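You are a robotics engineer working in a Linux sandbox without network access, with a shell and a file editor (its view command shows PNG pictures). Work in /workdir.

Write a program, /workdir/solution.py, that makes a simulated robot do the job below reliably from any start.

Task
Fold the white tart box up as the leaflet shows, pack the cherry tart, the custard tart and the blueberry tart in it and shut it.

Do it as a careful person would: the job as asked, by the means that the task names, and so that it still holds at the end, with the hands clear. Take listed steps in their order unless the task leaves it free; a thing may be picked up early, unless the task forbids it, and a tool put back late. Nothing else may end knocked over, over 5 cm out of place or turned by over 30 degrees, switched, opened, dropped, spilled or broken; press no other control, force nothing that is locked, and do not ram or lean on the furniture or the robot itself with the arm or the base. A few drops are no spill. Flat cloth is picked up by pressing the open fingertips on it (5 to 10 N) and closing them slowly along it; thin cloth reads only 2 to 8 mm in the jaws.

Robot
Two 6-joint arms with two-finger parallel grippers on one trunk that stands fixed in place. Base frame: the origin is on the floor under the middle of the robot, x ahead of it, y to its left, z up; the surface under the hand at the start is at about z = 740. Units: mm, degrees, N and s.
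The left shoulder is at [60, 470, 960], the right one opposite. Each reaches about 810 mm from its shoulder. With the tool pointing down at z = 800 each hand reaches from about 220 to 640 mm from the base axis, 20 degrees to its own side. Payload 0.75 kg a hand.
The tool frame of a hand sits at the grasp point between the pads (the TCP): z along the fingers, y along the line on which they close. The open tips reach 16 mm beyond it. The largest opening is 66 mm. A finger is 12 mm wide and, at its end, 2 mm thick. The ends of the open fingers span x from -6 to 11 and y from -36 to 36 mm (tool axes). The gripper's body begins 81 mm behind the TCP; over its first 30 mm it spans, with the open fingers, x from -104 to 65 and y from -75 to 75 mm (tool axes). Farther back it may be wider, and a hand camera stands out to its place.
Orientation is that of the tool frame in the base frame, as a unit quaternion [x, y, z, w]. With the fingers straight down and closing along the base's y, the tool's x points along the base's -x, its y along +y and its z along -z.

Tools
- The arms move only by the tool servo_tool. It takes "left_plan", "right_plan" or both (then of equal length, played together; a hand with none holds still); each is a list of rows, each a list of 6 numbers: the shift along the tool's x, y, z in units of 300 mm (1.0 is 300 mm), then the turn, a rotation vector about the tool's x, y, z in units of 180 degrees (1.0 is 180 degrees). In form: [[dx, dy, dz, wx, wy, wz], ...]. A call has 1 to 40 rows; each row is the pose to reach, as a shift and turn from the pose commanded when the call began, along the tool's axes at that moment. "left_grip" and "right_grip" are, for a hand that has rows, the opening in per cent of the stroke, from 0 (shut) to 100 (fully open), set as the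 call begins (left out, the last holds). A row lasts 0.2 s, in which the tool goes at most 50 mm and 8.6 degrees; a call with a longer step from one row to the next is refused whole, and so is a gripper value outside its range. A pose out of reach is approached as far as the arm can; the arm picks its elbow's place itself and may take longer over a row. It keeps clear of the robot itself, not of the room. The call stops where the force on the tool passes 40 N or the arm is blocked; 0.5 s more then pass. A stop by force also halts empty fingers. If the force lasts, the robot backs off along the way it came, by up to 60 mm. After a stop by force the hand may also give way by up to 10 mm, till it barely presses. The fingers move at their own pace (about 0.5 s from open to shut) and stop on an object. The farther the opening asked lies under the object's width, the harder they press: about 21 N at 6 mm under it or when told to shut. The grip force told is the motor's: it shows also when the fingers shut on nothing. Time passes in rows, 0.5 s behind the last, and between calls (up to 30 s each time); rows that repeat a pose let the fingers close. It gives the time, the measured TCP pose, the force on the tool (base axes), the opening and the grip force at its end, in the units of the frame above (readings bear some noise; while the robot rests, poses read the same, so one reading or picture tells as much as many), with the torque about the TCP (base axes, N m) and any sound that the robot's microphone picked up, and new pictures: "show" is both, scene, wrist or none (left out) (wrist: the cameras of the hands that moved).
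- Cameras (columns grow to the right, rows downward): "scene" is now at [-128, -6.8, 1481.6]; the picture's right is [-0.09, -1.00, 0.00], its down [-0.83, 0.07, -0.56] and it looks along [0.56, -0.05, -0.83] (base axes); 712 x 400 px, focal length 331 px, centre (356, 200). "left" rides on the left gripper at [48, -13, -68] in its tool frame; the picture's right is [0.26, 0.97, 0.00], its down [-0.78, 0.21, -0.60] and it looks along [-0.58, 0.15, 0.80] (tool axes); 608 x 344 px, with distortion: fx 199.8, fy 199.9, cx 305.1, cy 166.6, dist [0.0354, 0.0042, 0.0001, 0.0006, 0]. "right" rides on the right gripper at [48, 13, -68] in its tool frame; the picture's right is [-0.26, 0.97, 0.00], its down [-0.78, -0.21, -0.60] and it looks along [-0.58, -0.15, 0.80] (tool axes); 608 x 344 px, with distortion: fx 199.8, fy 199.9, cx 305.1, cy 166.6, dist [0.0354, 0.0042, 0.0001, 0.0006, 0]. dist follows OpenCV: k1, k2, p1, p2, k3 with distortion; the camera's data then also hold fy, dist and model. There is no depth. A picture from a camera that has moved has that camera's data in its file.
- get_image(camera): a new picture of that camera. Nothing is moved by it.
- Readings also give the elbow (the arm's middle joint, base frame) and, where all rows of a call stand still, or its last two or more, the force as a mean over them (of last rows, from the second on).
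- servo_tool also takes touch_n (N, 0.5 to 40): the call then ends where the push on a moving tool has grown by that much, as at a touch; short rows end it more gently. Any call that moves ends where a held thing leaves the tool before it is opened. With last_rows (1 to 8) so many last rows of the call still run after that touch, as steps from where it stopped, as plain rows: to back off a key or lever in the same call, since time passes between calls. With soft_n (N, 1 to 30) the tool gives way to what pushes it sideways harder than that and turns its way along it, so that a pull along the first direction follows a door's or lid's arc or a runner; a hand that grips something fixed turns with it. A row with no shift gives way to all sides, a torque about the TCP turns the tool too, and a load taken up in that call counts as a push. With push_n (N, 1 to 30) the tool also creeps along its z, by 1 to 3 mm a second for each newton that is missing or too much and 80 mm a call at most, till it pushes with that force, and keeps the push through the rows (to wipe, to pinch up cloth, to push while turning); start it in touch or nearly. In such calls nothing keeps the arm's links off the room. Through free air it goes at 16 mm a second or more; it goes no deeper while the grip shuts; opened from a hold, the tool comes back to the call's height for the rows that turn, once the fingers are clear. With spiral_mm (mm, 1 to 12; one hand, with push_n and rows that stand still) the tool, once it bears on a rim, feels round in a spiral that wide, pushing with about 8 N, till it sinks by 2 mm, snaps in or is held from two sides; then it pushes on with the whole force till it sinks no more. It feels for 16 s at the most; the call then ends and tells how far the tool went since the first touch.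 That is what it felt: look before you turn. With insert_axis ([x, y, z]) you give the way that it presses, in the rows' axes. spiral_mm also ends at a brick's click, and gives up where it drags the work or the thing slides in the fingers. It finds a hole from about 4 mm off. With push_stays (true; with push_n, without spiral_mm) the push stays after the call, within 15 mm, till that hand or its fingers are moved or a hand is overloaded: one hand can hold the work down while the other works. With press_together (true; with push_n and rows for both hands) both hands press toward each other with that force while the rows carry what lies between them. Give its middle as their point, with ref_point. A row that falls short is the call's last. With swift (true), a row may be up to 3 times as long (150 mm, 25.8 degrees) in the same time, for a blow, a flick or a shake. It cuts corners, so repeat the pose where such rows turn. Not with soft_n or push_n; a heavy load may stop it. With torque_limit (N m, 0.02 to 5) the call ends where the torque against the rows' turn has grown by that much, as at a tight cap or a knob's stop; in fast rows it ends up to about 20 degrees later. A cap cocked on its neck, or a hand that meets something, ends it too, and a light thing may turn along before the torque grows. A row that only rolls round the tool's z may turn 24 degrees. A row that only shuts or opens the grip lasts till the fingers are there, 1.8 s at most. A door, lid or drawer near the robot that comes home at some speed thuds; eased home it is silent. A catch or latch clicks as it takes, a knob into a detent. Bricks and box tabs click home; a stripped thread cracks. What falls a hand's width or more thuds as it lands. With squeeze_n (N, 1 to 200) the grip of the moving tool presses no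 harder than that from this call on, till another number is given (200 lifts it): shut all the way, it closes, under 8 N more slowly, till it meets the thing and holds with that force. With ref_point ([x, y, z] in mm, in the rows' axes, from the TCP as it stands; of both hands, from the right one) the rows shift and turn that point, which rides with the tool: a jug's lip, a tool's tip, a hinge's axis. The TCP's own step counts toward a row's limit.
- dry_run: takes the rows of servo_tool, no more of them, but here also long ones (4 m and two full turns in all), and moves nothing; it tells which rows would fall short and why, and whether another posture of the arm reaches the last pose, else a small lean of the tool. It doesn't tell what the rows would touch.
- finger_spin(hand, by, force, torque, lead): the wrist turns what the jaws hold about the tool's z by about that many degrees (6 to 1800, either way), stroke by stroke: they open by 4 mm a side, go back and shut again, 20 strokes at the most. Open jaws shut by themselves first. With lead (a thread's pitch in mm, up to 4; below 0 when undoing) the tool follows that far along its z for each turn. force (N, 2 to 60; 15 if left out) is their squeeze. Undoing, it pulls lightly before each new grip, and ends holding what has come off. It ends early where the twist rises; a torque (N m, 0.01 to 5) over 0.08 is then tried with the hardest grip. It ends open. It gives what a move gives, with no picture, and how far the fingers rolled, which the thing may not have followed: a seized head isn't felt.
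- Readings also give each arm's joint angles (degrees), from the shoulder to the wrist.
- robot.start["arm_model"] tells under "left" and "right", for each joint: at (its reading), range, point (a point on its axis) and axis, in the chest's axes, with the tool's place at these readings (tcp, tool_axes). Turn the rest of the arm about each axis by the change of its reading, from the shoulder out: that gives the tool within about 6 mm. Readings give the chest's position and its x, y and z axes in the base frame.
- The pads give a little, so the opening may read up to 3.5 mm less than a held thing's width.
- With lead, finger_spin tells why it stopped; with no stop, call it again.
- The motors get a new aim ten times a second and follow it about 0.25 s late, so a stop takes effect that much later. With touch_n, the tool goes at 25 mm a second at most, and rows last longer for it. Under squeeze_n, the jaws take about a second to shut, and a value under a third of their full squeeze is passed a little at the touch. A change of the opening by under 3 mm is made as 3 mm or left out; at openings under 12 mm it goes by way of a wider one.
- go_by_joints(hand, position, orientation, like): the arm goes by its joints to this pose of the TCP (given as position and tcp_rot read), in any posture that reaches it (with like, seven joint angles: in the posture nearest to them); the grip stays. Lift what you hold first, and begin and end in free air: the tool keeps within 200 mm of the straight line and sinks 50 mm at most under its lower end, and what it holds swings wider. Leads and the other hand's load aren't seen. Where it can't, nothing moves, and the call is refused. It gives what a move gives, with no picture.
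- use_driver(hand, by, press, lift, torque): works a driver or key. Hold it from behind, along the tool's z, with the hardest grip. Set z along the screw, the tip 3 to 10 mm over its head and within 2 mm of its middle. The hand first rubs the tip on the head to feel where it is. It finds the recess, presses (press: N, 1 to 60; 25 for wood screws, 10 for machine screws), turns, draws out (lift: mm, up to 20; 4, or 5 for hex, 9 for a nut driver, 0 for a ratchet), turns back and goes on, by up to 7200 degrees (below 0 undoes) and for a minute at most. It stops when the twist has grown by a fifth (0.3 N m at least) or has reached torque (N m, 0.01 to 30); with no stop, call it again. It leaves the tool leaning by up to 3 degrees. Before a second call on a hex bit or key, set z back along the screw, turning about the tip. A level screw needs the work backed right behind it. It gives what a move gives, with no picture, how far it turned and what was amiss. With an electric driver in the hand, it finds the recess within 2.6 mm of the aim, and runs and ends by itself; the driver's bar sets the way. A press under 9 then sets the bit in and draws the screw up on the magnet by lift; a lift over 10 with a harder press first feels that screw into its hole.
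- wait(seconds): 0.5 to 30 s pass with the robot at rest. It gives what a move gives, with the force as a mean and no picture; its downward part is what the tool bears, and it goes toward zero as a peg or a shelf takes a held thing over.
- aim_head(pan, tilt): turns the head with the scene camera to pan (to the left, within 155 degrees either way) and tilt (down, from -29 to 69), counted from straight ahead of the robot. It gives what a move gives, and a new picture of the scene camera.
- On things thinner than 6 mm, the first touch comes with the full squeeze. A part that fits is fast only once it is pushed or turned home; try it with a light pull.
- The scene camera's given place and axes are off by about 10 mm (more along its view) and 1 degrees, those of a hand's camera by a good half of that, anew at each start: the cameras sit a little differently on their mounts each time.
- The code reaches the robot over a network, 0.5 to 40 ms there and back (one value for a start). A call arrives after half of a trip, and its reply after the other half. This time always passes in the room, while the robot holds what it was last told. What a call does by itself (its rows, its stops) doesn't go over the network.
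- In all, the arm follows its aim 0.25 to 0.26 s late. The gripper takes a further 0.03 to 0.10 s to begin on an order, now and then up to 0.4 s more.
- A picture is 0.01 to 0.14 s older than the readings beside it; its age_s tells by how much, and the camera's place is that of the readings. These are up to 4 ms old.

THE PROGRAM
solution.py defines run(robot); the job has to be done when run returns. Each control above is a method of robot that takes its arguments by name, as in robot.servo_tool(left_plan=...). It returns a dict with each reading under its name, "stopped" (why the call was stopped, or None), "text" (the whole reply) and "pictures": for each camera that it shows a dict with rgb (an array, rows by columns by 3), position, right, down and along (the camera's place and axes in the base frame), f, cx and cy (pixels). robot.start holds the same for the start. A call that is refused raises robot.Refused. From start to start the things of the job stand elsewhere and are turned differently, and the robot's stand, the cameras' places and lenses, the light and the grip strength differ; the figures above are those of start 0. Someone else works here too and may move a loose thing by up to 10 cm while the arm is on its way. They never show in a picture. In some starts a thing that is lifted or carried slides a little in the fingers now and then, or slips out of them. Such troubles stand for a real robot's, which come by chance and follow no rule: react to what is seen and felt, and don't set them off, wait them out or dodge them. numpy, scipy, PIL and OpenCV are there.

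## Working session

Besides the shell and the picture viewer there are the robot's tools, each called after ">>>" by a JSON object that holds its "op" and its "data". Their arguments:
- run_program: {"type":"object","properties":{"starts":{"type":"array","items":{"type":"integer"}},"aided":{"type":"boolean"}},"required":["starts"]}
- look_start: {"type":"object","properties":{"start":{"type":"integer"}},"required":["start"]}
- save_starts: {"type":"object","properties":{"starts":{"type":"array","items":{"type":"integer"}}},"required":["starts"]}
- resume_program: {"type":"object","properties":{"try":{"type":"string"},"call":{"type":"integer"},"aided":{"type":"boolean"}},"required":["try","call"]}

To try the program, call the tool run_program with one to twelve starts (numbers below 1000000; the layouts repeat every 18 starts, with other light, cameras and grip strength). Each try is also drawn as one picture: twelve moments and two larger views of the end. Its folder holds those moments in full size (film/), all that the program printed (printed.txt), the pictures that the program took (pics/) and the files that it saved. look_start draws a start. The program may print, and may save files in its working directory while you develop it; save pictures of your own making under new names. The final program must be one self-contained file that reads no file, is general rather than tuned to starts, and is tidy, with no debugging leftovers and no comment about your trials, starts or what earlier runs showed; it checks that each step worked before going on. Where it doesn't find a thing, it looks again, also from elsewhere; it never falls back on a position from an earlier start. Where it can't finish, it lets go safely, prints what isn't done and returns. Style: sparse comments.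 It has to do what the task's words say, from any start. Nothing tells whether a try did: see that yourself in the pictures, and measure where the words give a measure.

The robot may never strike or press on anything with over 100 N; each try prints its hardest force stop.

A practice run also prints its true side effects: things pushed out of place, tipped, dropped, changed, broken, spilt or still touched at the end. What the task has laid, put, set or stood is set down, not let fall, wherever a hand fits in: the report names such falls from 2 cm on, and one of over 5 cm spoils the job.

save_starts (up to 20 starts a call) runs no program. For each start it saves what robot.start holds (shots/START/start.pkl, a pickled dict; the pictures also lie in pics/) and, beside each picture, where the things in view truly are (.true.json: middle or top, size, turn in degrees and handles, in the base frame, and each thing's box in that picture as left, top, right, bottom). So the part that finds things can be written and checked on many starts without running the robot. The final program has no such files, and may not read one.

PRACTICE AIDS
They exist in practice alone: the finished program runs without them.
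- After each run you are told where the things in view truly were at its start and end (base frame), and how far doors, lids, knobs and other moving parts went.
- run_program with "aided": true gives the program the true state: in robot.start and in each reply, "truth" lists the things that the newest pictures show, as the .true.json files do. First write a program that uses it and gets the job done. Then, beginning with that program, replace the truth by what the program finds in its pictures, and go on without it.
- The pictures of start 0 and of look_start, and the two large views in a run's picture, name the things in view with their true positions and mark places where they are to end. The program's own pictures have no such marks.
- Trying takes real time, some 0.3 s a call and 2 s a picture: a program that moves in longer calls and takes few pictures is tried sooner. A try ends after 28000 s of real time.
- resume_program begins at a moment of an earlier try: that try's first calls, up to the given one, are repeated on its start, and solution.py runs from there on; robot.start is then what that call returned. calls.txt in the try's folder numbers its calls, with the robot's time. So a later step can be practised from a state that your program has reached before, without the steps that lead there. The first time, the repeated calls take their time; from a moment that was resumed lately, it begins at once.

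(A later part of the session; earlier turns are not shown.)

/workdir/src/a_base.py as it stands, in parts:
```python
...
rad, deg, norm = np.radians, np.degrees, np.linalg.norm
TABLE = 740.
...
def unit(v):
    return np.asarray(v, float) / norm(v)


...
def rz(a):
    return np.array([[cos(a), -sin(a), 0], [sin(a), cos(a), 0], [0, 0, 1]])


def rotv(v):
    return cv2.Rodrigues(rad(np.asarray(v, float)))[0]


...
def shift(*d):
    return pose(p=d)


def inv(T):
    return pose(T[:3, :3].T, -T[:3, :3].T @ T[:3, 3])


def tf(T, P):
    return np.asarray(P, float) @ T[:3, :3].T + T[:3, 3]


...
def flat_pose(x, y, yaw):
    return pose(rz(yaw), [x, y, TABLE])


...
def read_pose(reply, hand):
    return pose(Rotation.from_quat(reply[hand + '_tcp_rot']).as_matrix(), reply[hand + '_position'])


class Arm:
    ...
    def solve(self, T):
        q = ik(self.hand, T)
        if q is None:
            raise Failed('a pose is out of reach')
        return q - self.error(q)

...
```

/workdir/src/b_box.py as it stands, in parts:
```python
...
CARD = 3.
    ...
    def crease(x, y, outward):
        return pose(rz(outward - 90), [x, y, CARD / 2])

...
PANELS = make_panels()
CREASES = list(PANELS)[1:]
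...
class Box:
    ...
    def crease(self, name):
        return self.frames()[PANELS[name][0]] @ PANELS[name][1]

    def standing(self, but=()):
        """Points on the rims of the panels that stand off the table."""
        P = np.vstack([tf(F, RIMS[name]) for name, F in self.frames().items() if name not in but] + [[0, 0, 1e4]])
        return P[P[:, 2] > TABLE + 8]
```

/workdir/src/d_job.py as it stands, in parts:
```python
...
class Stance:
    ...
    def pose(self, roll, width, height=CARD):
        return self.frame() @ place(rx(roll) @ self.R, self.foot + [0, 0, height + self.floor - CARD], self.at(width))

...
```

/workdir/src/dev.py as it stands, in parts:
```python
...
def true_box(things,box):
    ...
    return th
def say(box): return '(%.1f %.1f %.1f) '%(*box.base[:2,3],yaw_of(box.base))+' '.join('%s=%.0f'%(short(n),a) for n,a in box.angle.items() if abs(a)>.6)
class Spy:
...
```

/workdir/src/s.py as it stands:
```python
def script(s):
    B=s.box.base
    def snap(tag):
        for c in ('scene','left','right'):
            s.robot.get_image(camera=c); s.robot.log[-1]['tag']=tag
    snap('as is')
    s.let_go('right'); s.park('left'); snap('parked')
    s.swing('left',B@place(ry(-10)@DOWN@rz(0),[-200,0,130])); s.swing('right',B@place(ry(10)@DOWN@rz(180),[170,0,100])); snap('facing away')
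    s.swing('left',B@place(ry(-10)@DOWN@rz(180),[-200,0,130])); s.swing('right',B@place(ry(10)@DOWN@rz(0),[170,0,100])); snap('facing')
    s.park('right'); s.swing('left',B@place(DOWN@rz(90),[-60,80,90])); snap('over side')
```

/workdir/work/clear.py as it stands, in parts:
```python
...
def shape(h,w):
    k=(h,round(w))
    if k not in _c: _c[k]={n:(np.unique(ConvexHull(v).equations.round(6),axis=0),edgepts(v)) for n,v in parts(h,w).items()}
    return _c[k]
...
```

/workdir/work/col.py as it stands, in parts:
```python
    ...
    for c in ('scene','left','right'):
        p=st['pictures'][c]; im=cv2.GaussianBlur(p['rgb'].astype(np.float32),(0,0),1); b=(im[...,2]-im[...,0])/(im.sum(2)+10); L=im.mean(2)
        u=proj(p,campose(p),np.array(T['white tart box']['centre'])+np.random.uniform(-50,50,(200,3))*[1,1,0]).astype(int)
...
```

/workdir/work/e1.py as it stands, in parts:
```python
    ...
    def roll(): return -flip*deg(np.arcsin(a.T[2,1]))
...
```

View /workdir/work/a.png

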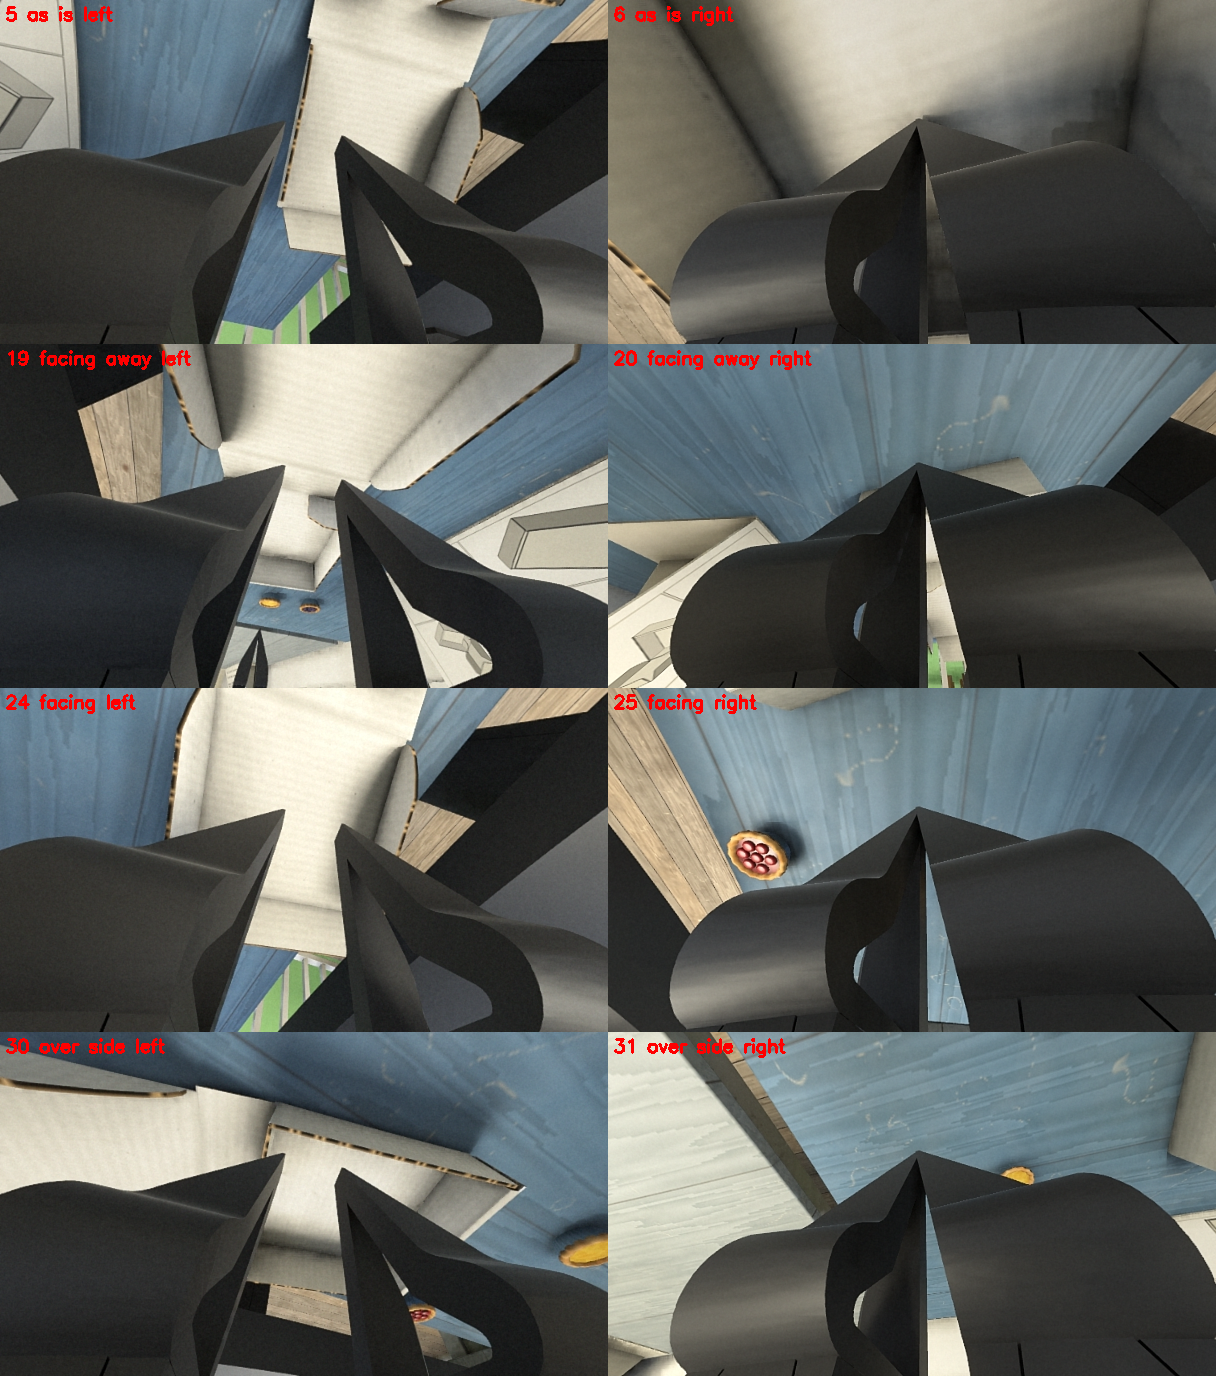

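View /workdir/work/b.png

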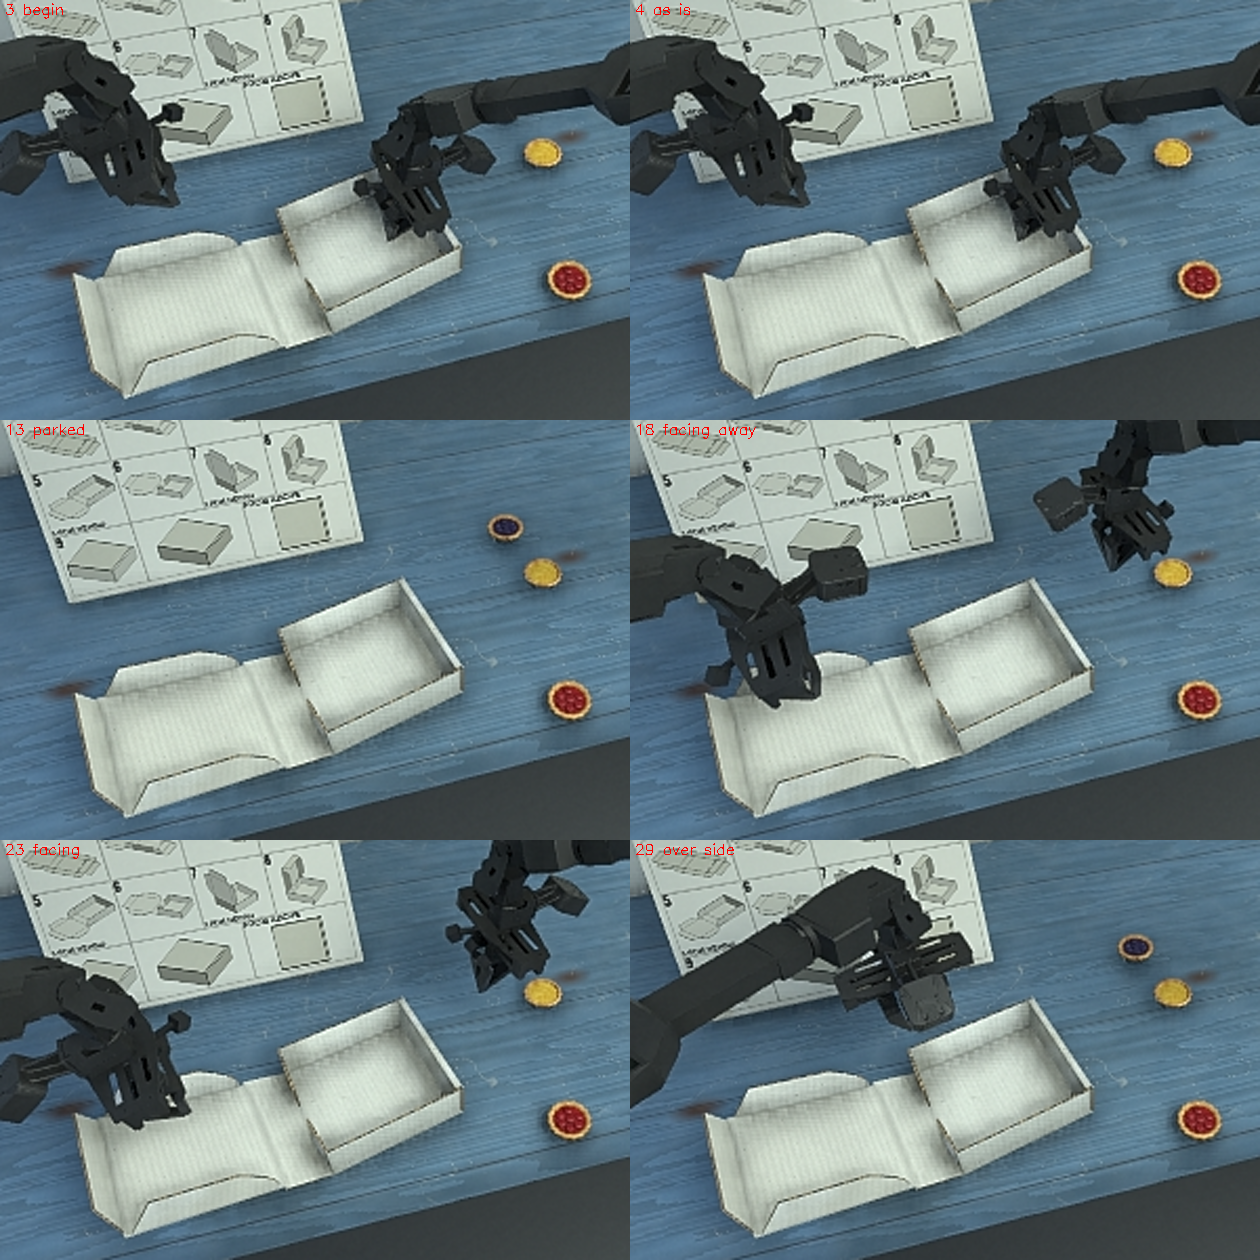

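```bash
cd /workdir
cat > src/c_see.py <<'E'


# ---------------------------------------------------------------- pictures

def told_pose(picture):
    u, _, vt = np.linalg.svd(np.c_[picture['right'], picture['down'], picture['along']])
    return pose(u @ vt, picture['position'])


def nudge(x):
    return pose(rotv(x[3:]), x[:3])


def disc(radius):
    return cv2.getStructuringElement(cv2.MORPH_ELLIPSE, (2 * radius + 1,) * 2)


class View:
    """A picture and the pose of its camera, which is known within `slack` (mm, degrees)."""

    def __init__(self, picture, camera, slack):
        self.lens, self.camera, self.slack = picture, camera, np.repeat(slack, 3)
        rgb = cv2.GaussianBlur(np.float32(picture['rgb']), (0, 0), .6)
        total = rgb.sum(2) + 10
        tint, green = (rgb[..., 2] - rgb[..., 0]) / total, rgb[..., 1] / total - 1 / 3
        pale = (abs(tint + .025) < .07) & (abs(green) < .025)
        level = np.percentile(np.append(total[pale], 500), 93)
        self.rgb = rgb / np.median(np.vstack([rgb[pale & (total > .85 * level)], [level / 3] * 3]), 0)
        light = self.rgb.mean(2)
        self.tint = (self.rgb[..., 2] - self.rgb[..., 0]) / (3 * light + .05)
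        self.table = (self.tint > .07) & (light > .2)
        dark = np.uint8((light < .42) & ~self.table)
        size = 1 if picture['f'] > 220 else 3
        self.hidden = cv2.dilate(cv2.morphologyEx(dark, cv2.MORPH_OPEN, disc(size)), disc(2)) > 0
        self.card = (light > .42) & (abs(self.tint) < .06)

    def project(self, P):
        Q, lens = tf(inv(self.camera), P), self.lens
        x, y = np.moveaxis(Q[..., :2] / np.maximum(Q[..., 2:], 1), -1, 0)
        k1, k2, p1, p2, k3 = lens.get('dist', np.zeros(5))
        r2 = np.minimum(x * x + y * y, 9)
        d = 1 + r2 * (k1 + r2 * (k2 + r2 * k3))
        x, y = x * d + 2 * p1 * x * y + p2 * (r2 + 2 * x * x), y * d + p1 * (r2 + 2 * y * y) + 2 * p2 * x * y
        return np.stack([lens['f'] * x + lens['cx'], lens.get('fy', lens['f']) * y + lens['cy']], -1) - .5

    def sample(self, image, u, outside=0):
        return map_coordinates(np.float32(image), [u[..., 1], u[..., 0]], order=1, cval=outside)

    def overhead(self, image, grid, z=CARD):
        """An image redrawn as seen from above, for things at height z."""
        u = np.float32(self.project(np.dstack([grid.points, np.full(grid.shape, TABLE + z)])))
        return cv2.remap(np.float32(image), u[..., 0], u[..., 1], cv2.INTER_LINEAR)


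class Grid:
    """Square cells on the table."""

    def __init__(self, centre, half, cell):
        steps = np.arange(-int(half / cell), int(half / cell) + 1) * cell
        self.points = np.stack(np.meshgrid(steps, steps), -1) + np.asarray(centre, float)[:2]
        self.shape, self.cell = self.points.shape[:2], cell

    def index(self, P):
        return (np.asarray(P)[..., :2] - self.points[0, 0]) / self.cell

    def paint(self, polygons):
        mask = np.zeros(self.shape, np.uint8)
        for P in polygons:
            cv2.fillPoly(mask, [np.int32(self.index(P) * 16)], 1, shift=4)
        return mask

    def distance(self, mask):
        """How far each cell lies outside a mask; negative inside."""
        outside, inside = (cv2.distanceTransform(np.uint8(m), cv2.DIST_L2, 5) for m in (mask == 0, mask > 0))
        return np.clip(outside - inside, -999, 999) * self.cell

    def read(self, field, P):
        i = self.index(np.reshape(P, (-1, np.shape(P)[-1])))
        return map_coordinates(field, [i[:, 1], i[:, 0]], order=1, mode='nearest')


# ---------------------------------------------------------------- seeing the box

def make_marks():
    """Points along all panel rims: panel, place, outward direction, and whether the rim is a cut edge."""
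    marks = []
    for i, (name, (_, _, outline)) in enumerate(PANELS.items()):
        creases = [c for n, (parent, c, _) in PANELS.items() if c is not None and name in (n, parent)]
        for a, b in zip(outline, np.roll(outline, -1, 0)):
            out = unit([a[1] - b[1], b[0] - a[0], 0]) * -np.sign(cv2.contourArea(np.float32(outline), True))
            cut = not any(abs(tf(inv(c), [[*a, 0], [*b, 0]])[:, 1]).max() < 1 for c in creases)
            n = int(norm(b - a) / 6)
            marks += [(i, *(a + (b - a) * (k + .5) / n), CARD / 2, *out, cut) for k in range(n)]
    marks = np.array(marks)
    return marks[:, 0].astype(int), marks[:, 1:4], marks[:, 4:7], marks[:, 7] > 0


def make_borders(outline):
    """Lines (a, b, c) round a panel, with a x + b y + c positive outside."""
    hull = cv2.convexHull(np.float32(outline))[:, 0]
    out = np.array([unit(d[::-1] * [1, -1]) for d in np.roll(hull, -1, 0) - hull])
    return np.c_[out, -(out * hull).sum(1)]


def hangs_on(name, crease):
    return name is not None and (name == crease or hangs_on(PANELS[name][0], crease))


MARK_PANEL, MARK_PLACE, MARK_OUT, MARK_CUT = make_marks()
BORDERS = [make_borders(p[2]) for p in PANELS.values()]
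MOVES = np.array([[hangs_on(name, crease) for crease in CREASES] for name in PANELS])


def first_hit(frames, eye, P, own):
    """How far beyond P the rays from the eye first meet a panel other than their own."""
    ray = P - eye
    length, hit = norm(ray, axis=1), np.full(len(P), np.inf)
    for i, (F, border) in enumerate(zip(frames, BORDERS)):
        e, d = tf(inv(F), eye), ray @ F[:3, :3]
        t = (CARD / 2 - e[2]) / (d[:, 2] + 1e-9)
        inside = ((e[:2] + t[:, None] * d[:, :2]) @ border[:, :2].T + border[:, 2]).max(1) < .5
        hit = np.where(inside & (t > 0) & (own != i), np.minimum(hit, (t - 1) * length), hit)
    return hit


class Edges:
    """The rims that a view should show of a box, and how much of an edge there is at offsets across them."""

    def __init__(self, view, box, reach):
        frames, eye = np.array(list(box.frames().values())), view.camera[:3, 3]
        F = frames[MARK_PANEL]
        middle = np.einsum('nij,nj->ni', F[:, :3, :3], MARK_PLACE) + F[:, :3, 3]
        out = np.einsum('nij,nj->ni', F[:, :3, :3], MARK_OUT)
        face = F[:, :3, 2] * np.sign(((eye - middle) * F[:, :3, 2]).sum(1))[:, None] * CARD / 2
        P = middle + face
        u = view.project(P)
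        slope = np.stack([view.project(P + d) - u for d in np.eye(3)], 1)
        along = np.einsum('ni,nij->nj', np.cross(out, face), slope)
        across = along[:, ::-1] * [1, -1] / (norm(along, axis=1, keepdims=True) + 1e-9)
        across *= np.sign(np.einsum('ni,nij,nj->n', out, slope, across))[:, None]
        slope = np.einsum('nij,nj->ni', slope, across)
        scale = norm(slope, axis=1) + 1e-9
        cut = np.maximum(-2 * (face * slope).sum(1), 0) * MARK_CUT
        way = slope / scale[:, None] ** 2
        on_card = first_hit(frames, eye, P + way * (cut + 2)[:, None], MARK_PANEL) < np.inf
        seen = ((first_hit(frames, eye, P, MARK_PANEL) > -4) & (MARK_CUT | ~on_card)
                & (tf(inv(view.camera), P)[:, 2] > 30) & (view.sample(view.hidden, u, 1) < .5))
        self.panel, self.points, self.slope = MARK_PANEL[seen], P[seen], slope[seen]
        self.weight = np.minimum(norm(along, axis=1)[seen], 1) ** .5
        self.offsets = np.arange(-reach, reach + .1, .5)
        u, across, cut, on_card = u[seen, None], across[seen, None], cut[seen, None], on_card[seen, None]

        def at(image, offset, outside=0):
            return view.sample(image, u + across * (self.offsets + offset)[..., None], outside)

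        red = view.rgb[..., 0]
        step = at(red, -1) - at(red, 1)
        line = np.minimum(at(red, -1.5), at(red, cut + 1.5)) - at(red, cut / 2)
        clear = (at(view.hidden, -1, 1) + at(view.hidden, cut + 1, 1) < .5) * (1 - at(view.table, -2.5))
        self.strength = clear * np.where(on_card, np.where(cut > .4, line / .12, abs(step) / .12),
                                         step / .25 * at(view.table, cut + 2.5))
        self.outline = ~on_card[:, 0]
        self.astray = at(view.table, -2.5)[:, len(self.offsets) // 2]
        self.spills = at(view.card, cut + 2.5)[:, len(self.offsets) // 2] * self.outline

    def score(self):
        return self.weight @ (np.clip(self.strength.max(1), 0, 1) - .3 - .7 * self.astray - .4 * self.spills)

    def nearest(self):
        """The offset of the best edge across each rim point, and the weight that it deserves."""
        s, rows = self.strength, np.arange(len(self.points))
        k = (np.minimum(s, 1 + s / 4) * (1 - .4 * (self.offsets / self.offsets[-1]) ** 2))[:, 1:-1].argmax(1) + 1
        before, peak, after = s[rows, k - 1], s[rows, k], s[rows, k + 1]
        offset = self.offsets[k] + np.clip(.25 * (before - after) / np.minimum(before - 2 * peak + after, -1e-6),
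                                           -.5, .5)
        good = (peak > .35) & (np.minimum(before, after) > .4 * peak)
        return offset, good * np.minimum(peak, 1) * self.weight * np.where(self.outline, 1, .6)


def fit(box, views, slack, reaches=(4, 3, 2, 2)):
    """Move the box, its creases and the cameras, each within its slack, until the rims lie on the pictures' edges.
    Gives what the pictures tell about these (an information matrix), and the share of the rims that were found."""
    slack = np.concatenate([slack] + [view.slack for view in views])
    moved, first = np.zeros(len(slack)), 3 + len(CREASES)
    for reach in reaches:
        rows, offsets, weights, expected = [], [], [], 1e-9
        creases = np.array([box.crease(name) for name in CREASES])
        for i, view in enumerate(views):
            edges = Edges(view, box, reach)
            g, P, C = edges.slope, edges.points, view.camera
            J = np.zeros((len(P), len(slack)))
            J[:, :2], J[:, 2] = g[:, :2], rad(np.cross(P - box.base[:3, 3], g)[:, 2])
            turns = np.cross(creases[:, :3, 0], P[:, None] - creases[:, :3, 3])
            J[:, 3:first] = rad((turns * g[:, None]).sum(2)) * MOVES[edges.panel]
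            J[:, first + 6 * i:first + 6 * i + 6] = -np.c_[g @ C[:3, :3], rad(np.cross(P - C[:3, 3], g) @ C[:3, :3])]
            offset, weight = edges.nearest()
            rows.append(J), offsets.append(offset), weights.append(weight)
            expected += (edges.weight * np.where(edges.outline, 1, .6)).sum()
        J, offsets, weights = np.vstack(rows), np.concatenate(offsets), np.concatenate(weights)
        x = np.zeros(len(slack))
        for spread in np.geomspace(reach / 2, max(.6, reach / 6), 5):
            w = weights / (1 + ((offsets - J @ x) / spread) ** 2) / max(1, reach / 4) ** 2
            told = J.T @ (J * w[:, None])
            x = np.linalg.solve(told + np.diag(slack ** -2.), J.T @ (w * offsets) - moved / slack ** 2)
        moved += x
        box.base = shift(x[0], x[1], 0) @ box.base @ pose(rz(x[2]))
        for name, turn in zip(CREASES, x[3:]):
            box.angle[name] += turn
        for view, change in zip(views, x[first:].reshape(-1, 6)):
            view.camera = view.camera @ nudge(change)
    return told, weights @ (abs(offsets - J @ x) < 1) / expected


def scan(box, views, name, angles):
    """Set a crease to the angle that suits the pictures best."""
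    scores = []
    for box.angle[name] in angles:
        scores.append(sum(Edges(view, box, 1 if view.lens['f'] > 220 else 2.5).score() for view in views))
    box.angle[name] = angles[np.argmax(scores)]


def search(box, view, radius, turns):
    """The pose, within a radius and some turns, at which the box's silhouette suits the picture best."""
    cell, eye, start = 4, view.camera[:3, 3], box.base
    near, wide = Grid(start[:3, 3], 440, cell), Grid(start[:3, 3], 440 + radius, cell)
    contrast = view.overhead(1. * view.card - view.table, wide)
    found = []
    for turn in turns:
        box.base = start @ pose(rz(turn))
        shadows = [eye + (P - eye) * (eye[2] - TABLE - CARD) / np.maximum(eye[2] - P[:, 2:], 30)
                   for P in box.corners()]
        distance = near.distance(near.paint(shadows))
        match = cv2.matchTemplate(contrast, np.float32(-np.sign(distance) * (abs(distance) < 22)), cv2.TM_CCORR)
        _, best, _, place_ = cv2.minMaxLoc(match)
        found.append((best, turn, *(np.array(place_) - len(match) // 2) * cell))
    box.base = start
    _, turn, x, y = max(found)
    return shift(x, y, 0) @ start @ pose(rz(turn))
E
python3 - <<'E'
import re
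s=open('/workdir/src/b_box.py').read()
s=s.replace('''    def standing(self''','''    def corners(self):
        return [tf(F, np.c_[PANELS[name][2], np.full(len(PANELS[name][2]), CARD / 2)])
                for name, F in self.frames().items()]

    def standing(self''')
open('/workdir/src/b_box.py','w').write(s)
E
cat > work/hd.py <<'E'
import pickle,json,glob,sys,time
for f in ('a_base','b_box','c_see','dev'): exec(compile(open('/workdir/src/%s.py'%f).read(),f,'exec'))
def draw(view,box,crop=None,sc=3,reach=2):
    im=view.lens['rgb'][:,:,::-1].copy(); e=Edges(view,box,reach); off,w=e.nearest(); u=view.project(e.points)
    if crop is None:
        a=np.clip(u.min(0)-15,0,None).astype(int); b=(u.max(0)+15).astype(int); crop=(a[0],a[1],b[0],b[1])
    im=cv2.resize(im[crop[1]:crop[3],crop[0]:crop[2]],None,fx=sc,fy=sc,interpolation=cv2.INTER_CUBIC)
    for p,o,ww,ol in zip(u,off,w,e.outline):
        cv2.circle(im,tuple(np.int32(((p-crop[:2]+.5)*sc-.5)*16)),16,((0,160,0) if ol else (255,0,255)) if ww>0 and abs(o)<1 else (0,0,255),-1,cv2.LINE_AA,4)
    return im
def sheet(ims,n,name='work/a.png'):
    h=max(i.shape[0] for i in ims); w=max(i.shape[1] for i in ims)
    ims=[cv2.copyMakeBorder(i,0,h-i.shape[0],0,w-i.shape[1],0) for i in ims]; ims+=[ims[0]*0]*(-len(ims)%n)
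    cv2.imwrite(name,np.vstack([np.hstack(ims[j:j+n]) for j in range(0,len(ims),n)]))
def shot(k):
    st=pickle.load(open(f'shots/{k}/start.pkl','rb'))
    th=[t for f in glob.glob(f'shots/{k}/pics/*.true.json') for t in json.load(open(f))['things']]
    b=Box(np.eye(4)); T=true_box(th,b); return st,b,T
E
cat > work/p1.py <<'E'
exec(open('work/hd.py').read())
ims=[]
for k in range(18):
    st,tb,T=shot(k); p=st['pictures']['scene']; t=time.time()
    v=View(p,told_pose(p),(.01,.001)); b=Box(flat_pose(400,100,0))
    b.base=search(b,v,350,range(0,360,5)); c=say(b); t1=time.time()-t
    told,sh=fit(b,[v],np.r_[30,30,10,[1e-3]*14],(6,4,3,2))
    v.slack=np.repeat((10,1.),3); told,sh=fit(b,[v],np.r_[30,30,10,[1e-3]*14],(3,2,2))
    print(k,say(tb),c,say(b),'%.2f'%sh,'%.1f %.1f'%(t1,time.time()-t))
    if k in (0,3,6,11,12,15): ims.append(draw(v,b))
sheet(ims,2)
E
export OMP_NUM_THREADS=1 OPENBLAS_NUM_THREADS=1; python3 work/p1.py
```

```text
0 (405.2 266.2 -23.5)  (396.0 264.0 -25.0)  (396.3 275.4 -23.4)  0.88 0.4 0.5
1 (387.6 39.2 -96.1)  (400.0 32.0 -95.0)  (384.9 35.6 -96.8)  0.89 0.4 0.5
2 (394.8 26.8 -71.7)  (408.0 28.0 -70.0)  (405.9 31.7 -71.4)  0.88 0.3 0.4
3 (462.0 33.8 -107.0)  (480.0 48.0 -105.0)  (474.9 45.2 -106.6)  0.90 0.4 0.5
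4 (436.8 4.8 -98.6)  (420.0 12.0 -100.0)  (430.6 13.1 -97.9)  0.83 0.4 0.5
5 (315.6 258.8 -56.9)  (320.0 268.0 -60.0)  (321.1 265.0 -57.2)  0.84 0.3 0.4
6 (398.2 47.2 -78.0)  (400.0 32.0 -80.0)  (395.6 28.4 -78.6)  0.74 0.4 0.5
7 (409.0 273.3 -45.7)  (432.0 264.0 -45.0)  (437.1 263.2 -46.8)  0.86 0.3 0.4
8 (396.6 4.6 -93.7)  (404.0 4.0 -95.0)  (401.4 5.3 -93.7)  0.90 0.4 0.4
9 (331.0 216.0 -37.9)  (336.0 220.0 -35.0)  (321.5 223.6 -37.7)  0.91 0.4 0.4
10 (427.0 34.0 -89.3)  (428.0 28.0 -90.0)  (430.0 31.2 -89.1)  0.88 0.4 0.4
11 (301.8 188.0 -25.8)  (296.0 212.0 -25.0)  (288.2 208.1 -24.8)  0.88 0.4 0.4
12 (417.2 -7.8 -93.0)  (384.0 0.0 -95.0)  (413.3 -8.0 -93.4)  0.88 0.4 0.5
13 (418.0 59.8 -64.7)  (404.0 44.0 -65.0)  (426.1 44.9 -66.2)  0.89 0.4 0.4
14 (446.0 52.8 -118.8)  (452.0 56.0 -120.0)  (444.5 51.4 -118.9)  0.82 0.4 0.4
15 (418.6 229.2 -46.3)  (404.0 212.0 -45.0)  (413.1 214.6 -47.5)  0.73 0.3 0.4
16 (363.2 349.8 -20.1)  (356.0 344.0 -20.0)  (358.4 347.1 -20.3)  0.84 0.4 0.4
17 (316.4 114.0 -61.4)  (300.0 104.0 -60.0)  (318.6 105.7 -62.0)  0.83 0.4 0.4
```

View /workdir/work/a.png

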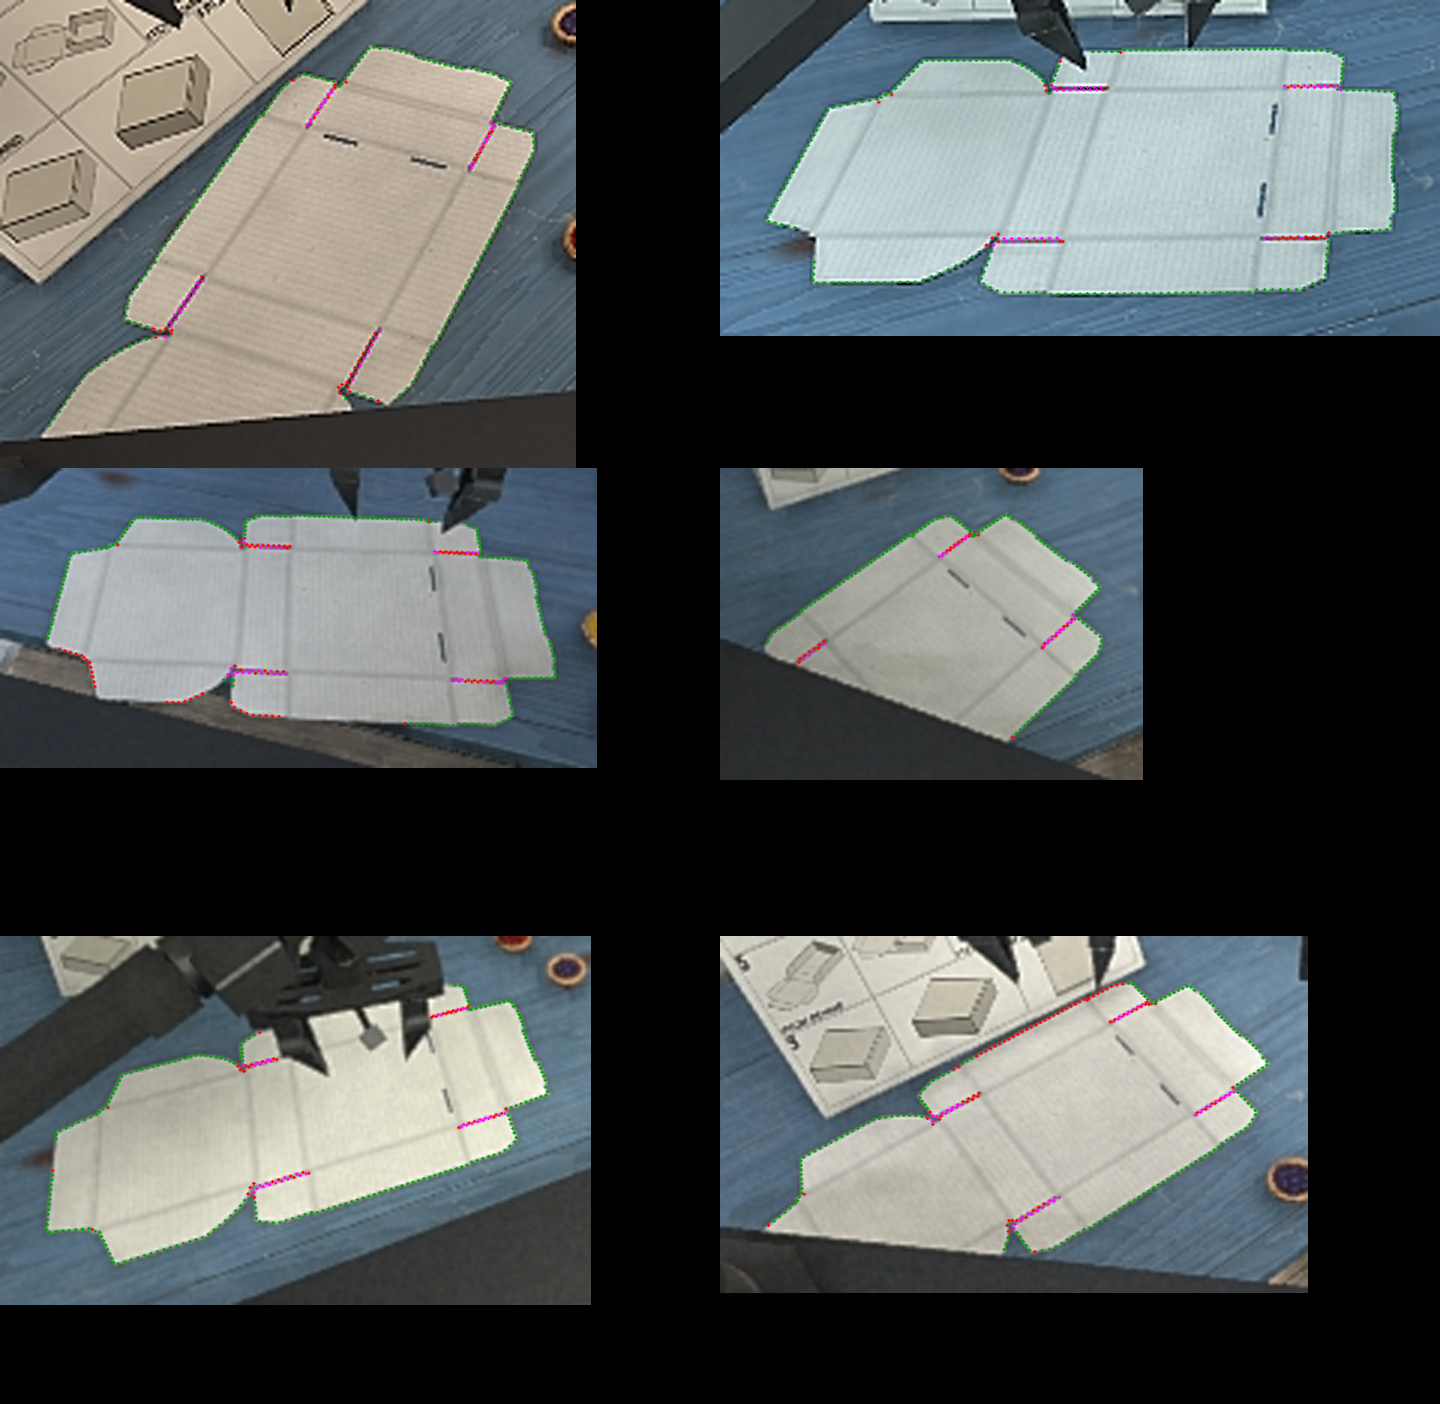

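```bash
cd /workdir; python3 - <<'E'
s=open('/workdir/src/c_see.py').read()
s=s.replace('''        on_card = first_hit(frames, eye, P + way * (cut + 2)[:, None], MARK_PANEL) < np.inf
        seen = ((first_hit(frames, eye, P, MARK_PANEL) > -4) & (MARK_CUT | ~on_card)
''','''        behind = first_hit(frames, eye, P + way * (cut + 2)[:, None], MARK_PANEL)
        on_card = behind < np.inf
        seen = ((first_hit(frames, eye, P, MARK_PANEL) > -4) & (MARK_CUT | ~on_card) & (behind > 7)
''')
s+='''

# ---------------------------------------------------------------- seeing the table and the tarts

TARTS = ('cherry', 'custard', 'blueberry')
TART_RADIUS, TART_TOP = 26.5, 19.


class Room:
    """The table top and what stands on it besides the things of the job."""

    def __init__(self, view, box):
        grid = self.grid = Grid((500, 50), 800, 5)
        seen = lambda image: np.uint8(view.overhead(image, grid, 0) > .5) * (grid.points[..., 0] > 235)
        blank = grid.distance(grid.paint(box.corners()))
        blue = cv2.morphologyEx(seen(view.table), cv2.MORPH_OPEN, disc(3))
        labels = cv2.connectedComponents(np.uint8(blue | (blank < 25)))[1]
        joined = (labels == labels.flat[blank.argmin()]) & (blue > 0)
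        top = grid.paint([cv2.convexHull(np.float32(grid.points[joined]))[:, 0]])
        other = cv2.morphologyEx(top * (blank > 12) * seen(~view.table & ~view.hidden), cv2.MORPH_CLOSE, disc(1))
        self.edge = -grid.distance(top)
        self.obstacle = grid.distance(cv2.morphologyEx(other, cv2.MORPH_OPEN, disc(8)))

    def support(self, P):
        """How far the outermost of some points is from the table's edge."""
        return self.grid.read(self.edge, P).min()

    def gap(self, P):
        """How near some points come to the leaflet, which leans back from its foot."""
        height = np.reshape(P, (-1, 3))[:, 2] - TABLE
        return np.maximum(self.grid.read(self.obstacle, P) + .4 * height, height - 280).min()


def find_tarts(view, grid, floor=0):
    """Rings of crust, the clearest first: (how clear, centre, colour of the filling)."""
    warm = np.clip(-view.tint / .2, 0, 1) * (view.rgb[..., 0] > .25)
    warm, rgb = (view.overhead(image, grid, floor + TART_TOP) for image in (warm, view.rgb))
    r = norm(Grid((0, 0), 42, grid.cell).points, axis=2)
    rim, around = (np.clip(1 - abs(r - middle) / 5, 0, 1) for middle in (TART_RADIUS - 3, TART_RADIUS + 6))
    match = cv2.filter2D(warm, -1, rim / rim.sum() - around / around.sum(), borderType=cv2.BORDER_CONSTANT)
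    found = []
    for i in np.argwhere((match > .2) & (match == cv2.dilate(match, disc(int(30 / grid.cell))))):
        away = norm(grid.points - grid.points[tuple(i)], axis=2)
        top = np.clip(match - .85 * match[tuple(i)], 0, 1) * (away < 8)
        found.append((match[tuple(i)], np.tensordot(top, grid.points) / top.sum(), np.median(rgb[away < 15], 0)))
    return sorted(found, key=lambda tart: -tart[0])


def kind_of(colour):
    red, green, blue = colour / colour.sum()
    return 'blueberry' if red < .42 else 'custard' if green > .3 else 'cherry'
'''
open('/workdir/src/c_see.py','w').write(s)
E
cat > work/p2.py <<'E'
exec(open('work/hd.py').read())
np.set_printoptions(precision=2)
ims=[]
for k in range(18):
    st,tb,T=shot(k); p=st['pictures']['scene']; t=time.time()
    v=View(p,told_pose(p),(.01,.001)); b=Box(flat_pose(400,100,0))
    b.base=search(b,v,350,range(0,360,5)); fit(b,[v],np.r_[30,30,10,[1e-3]*14],(6,4,3,2))
    v.slack=np.repeat((10,1.),3); fit(tb,[v],np.r_[[1e-3]*17],(12,8,4,3,2)); b=tb
    R=Room(v,b); g=R.grid
    im=(v.overhead(v.rgb,g,0)*200).clip(0,255).astype(np.uint8)[:,:,::-1].copy()
    for f,c in ((R.edge>0,(0,255,0)),(R.obstacle<0,(0,0,255))): cv2.drawContours(im,cv2.findContours(np.uint8(f),cv2.RETR_LIST,cv2.CHAIN_APPROX_NONE)[0],-1,c,1)
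    out=[]
    for s,c,col in find_tarts(v,Grid((500,0),520,2)):
        if R.support(c)>0 and R.gap([*c,740])>0:
            n=kind_of(col); cv2.circle(im,tuple(np.int32(g.index(c))),7,(255,0,255)); tr=T.get(n+' tart')
            out.append('%s %.2f %s %s'%(n[:3],s,(c-tr['centre'][:2]).round(1),col/col.sum()))
    print(k,*out,sep=' | '); ims.append(im.transpose(1,0,2)[::-1,::-1][50:250,20:300].copy())
sheet(ims,5)
E
export OMP_NUM_THREADS=1 OPENBLAS_NUM_THREADS=1; python3 work/p2.py
```

```text
0 | cus 0.81 [-1.3  0.6] [0.46 0.38 0.15] | che 0.76 [-2.9  1.1] [0.63 0.18 0.19] | blu 0.49 [-3.  -0.1] [0.31 0.26 0.43]
1 | cus 0.81 [-1.4  0.2] [0.49 0.38 0.13] | che 0.67 [-1.6  0.8] [0.63 0.19 0.18] | blu 0.40 [-1.5  2. ] [0.34 0.27 0.39]
2 | cus 0.77 [-0.1  0.4] [0.48 0.38 0.14] | che 0.65 [-1.5  0. ] [0.62 0.19 0.18] | blu 0.54 [-0.5  1. ] [0.32 0.25 0.43]
3 | cus 0.77 [-1.   1.1] [0.47 0.38 0.15] | che 0.71 [0.1 0.6] [0.59 0.19 0.22] | blu 0.42 [-1.1  0.9] [0.3  0.27 0.43]
4 | che 0.73 [-1.7  1.8] [0.6 0.2 0.2] | cus 0.73 [-2.9  1.3] [0.48 0.37 0.15] | blu 0.66 [0.  0.9] [0.33 0.26 0.41]
5 | cus 0.74 [-1.7  0.3] [0.47 0.38 0.15] | che 0.71 [-1.6  1.4] [0.61 0.19 0.2 ] | blu 0.52 [-1.9  1. ] [0.32 0.26 0.42]
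6 | cus 0.80 [-1.5  0.7] [0.48 0.37 0.14] | che 0.79 [-0.1  1.2] [0.59 0.2  0.21] | blu 0.30 [-5.2  1.8] [0.32 0.28 0.4 ]
7 | che 0.68 [-1.6  1.7] [0.62 0.18 0.2 ] | cus 0.67 [-2.8  2.2] [0.43 0.38 0.19] | blu 0.35 [-3.3  0.2] [0.32 0.26 0.41]
8 | che 0.79 [-0.   0.5] [0.63 0.18 0.19] | cus 0.79 [-0.1  0.6] [0.48 0.38 0.15] | blu 0.50 [-0.8  1.7] [0.32 0.27 0.42]
9 | cus 0.78 [-1.3 -0.5] [0.47 0.38 0.15] | che 0.54 [-1.6 -1.3] [0.61 0.19 0.2 ] | blu 0.42 [-1.5 -0.8] [0.31 0.27 0.42]
10 | cus 0.77 [-1.8  0.9] [0.48 0.38 0.15] | che 0.64 [-0.4  0.7] [0.6 0.2 0.2] | blu 0.26 [-3.5  1.4] [0.34 0.26 0.4 ]
11 | che 0.66 [-1.5  1. ] [0.62 0.19 0.19] | cus 0.40 [-0.4  2.6] [0.46 0.37 0.17] | blu 0.38 [-2.5 -0.1] [0.34 0.27 0.39]
12 | cus 0.76 [-1.6  2.1] [0.48 0.38 0.15] | che 0.55 [-4.8  0.7] [0.62 0.21 0.17] | blu 0.37 [-3.6  1.2] [0.35 0.27 0.38]
13 | cus 0.81 [-0.9  0.1] [0.48 0.38 0.14] | che 0.69 [-1.   0.8] [0.65 0.17 0.18] | blu 0.42 [-2.8  1.8] [0.33 0.26 0.41]
14 | cus 0.71 [0.2 0.1] [0.47 0.38 0.15] | che 0.67 [-1.2  1.1] [0.6  0.19 0.21] | blu 0.32 [-0.6  0.5] [0.32 0.26 0.41]
15 | cus 0.71 [0.1 1. ] [0.44 0.38 0.18] | blu 0.46 [-1.6  0.9] [0.31 0.26 0.42]
16 | che 0.64 [-2.2  0.9] [0.61 0.2  0.2 ] | blu 0.61 [192.3 -60.7] [0.41 0.38 0.21] | blu 0.50 [-2.1  1.5] [0.3  0.26 0.44]
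17 | cus 0.84 [-1.   0.5] [0.49 0.38 0.13] | che 0.74 [-1.4  0.6] [0.6 0.2 0.2] | blu 0.46 [-2.  -0.3] [0.32 0.26 0.42]
```

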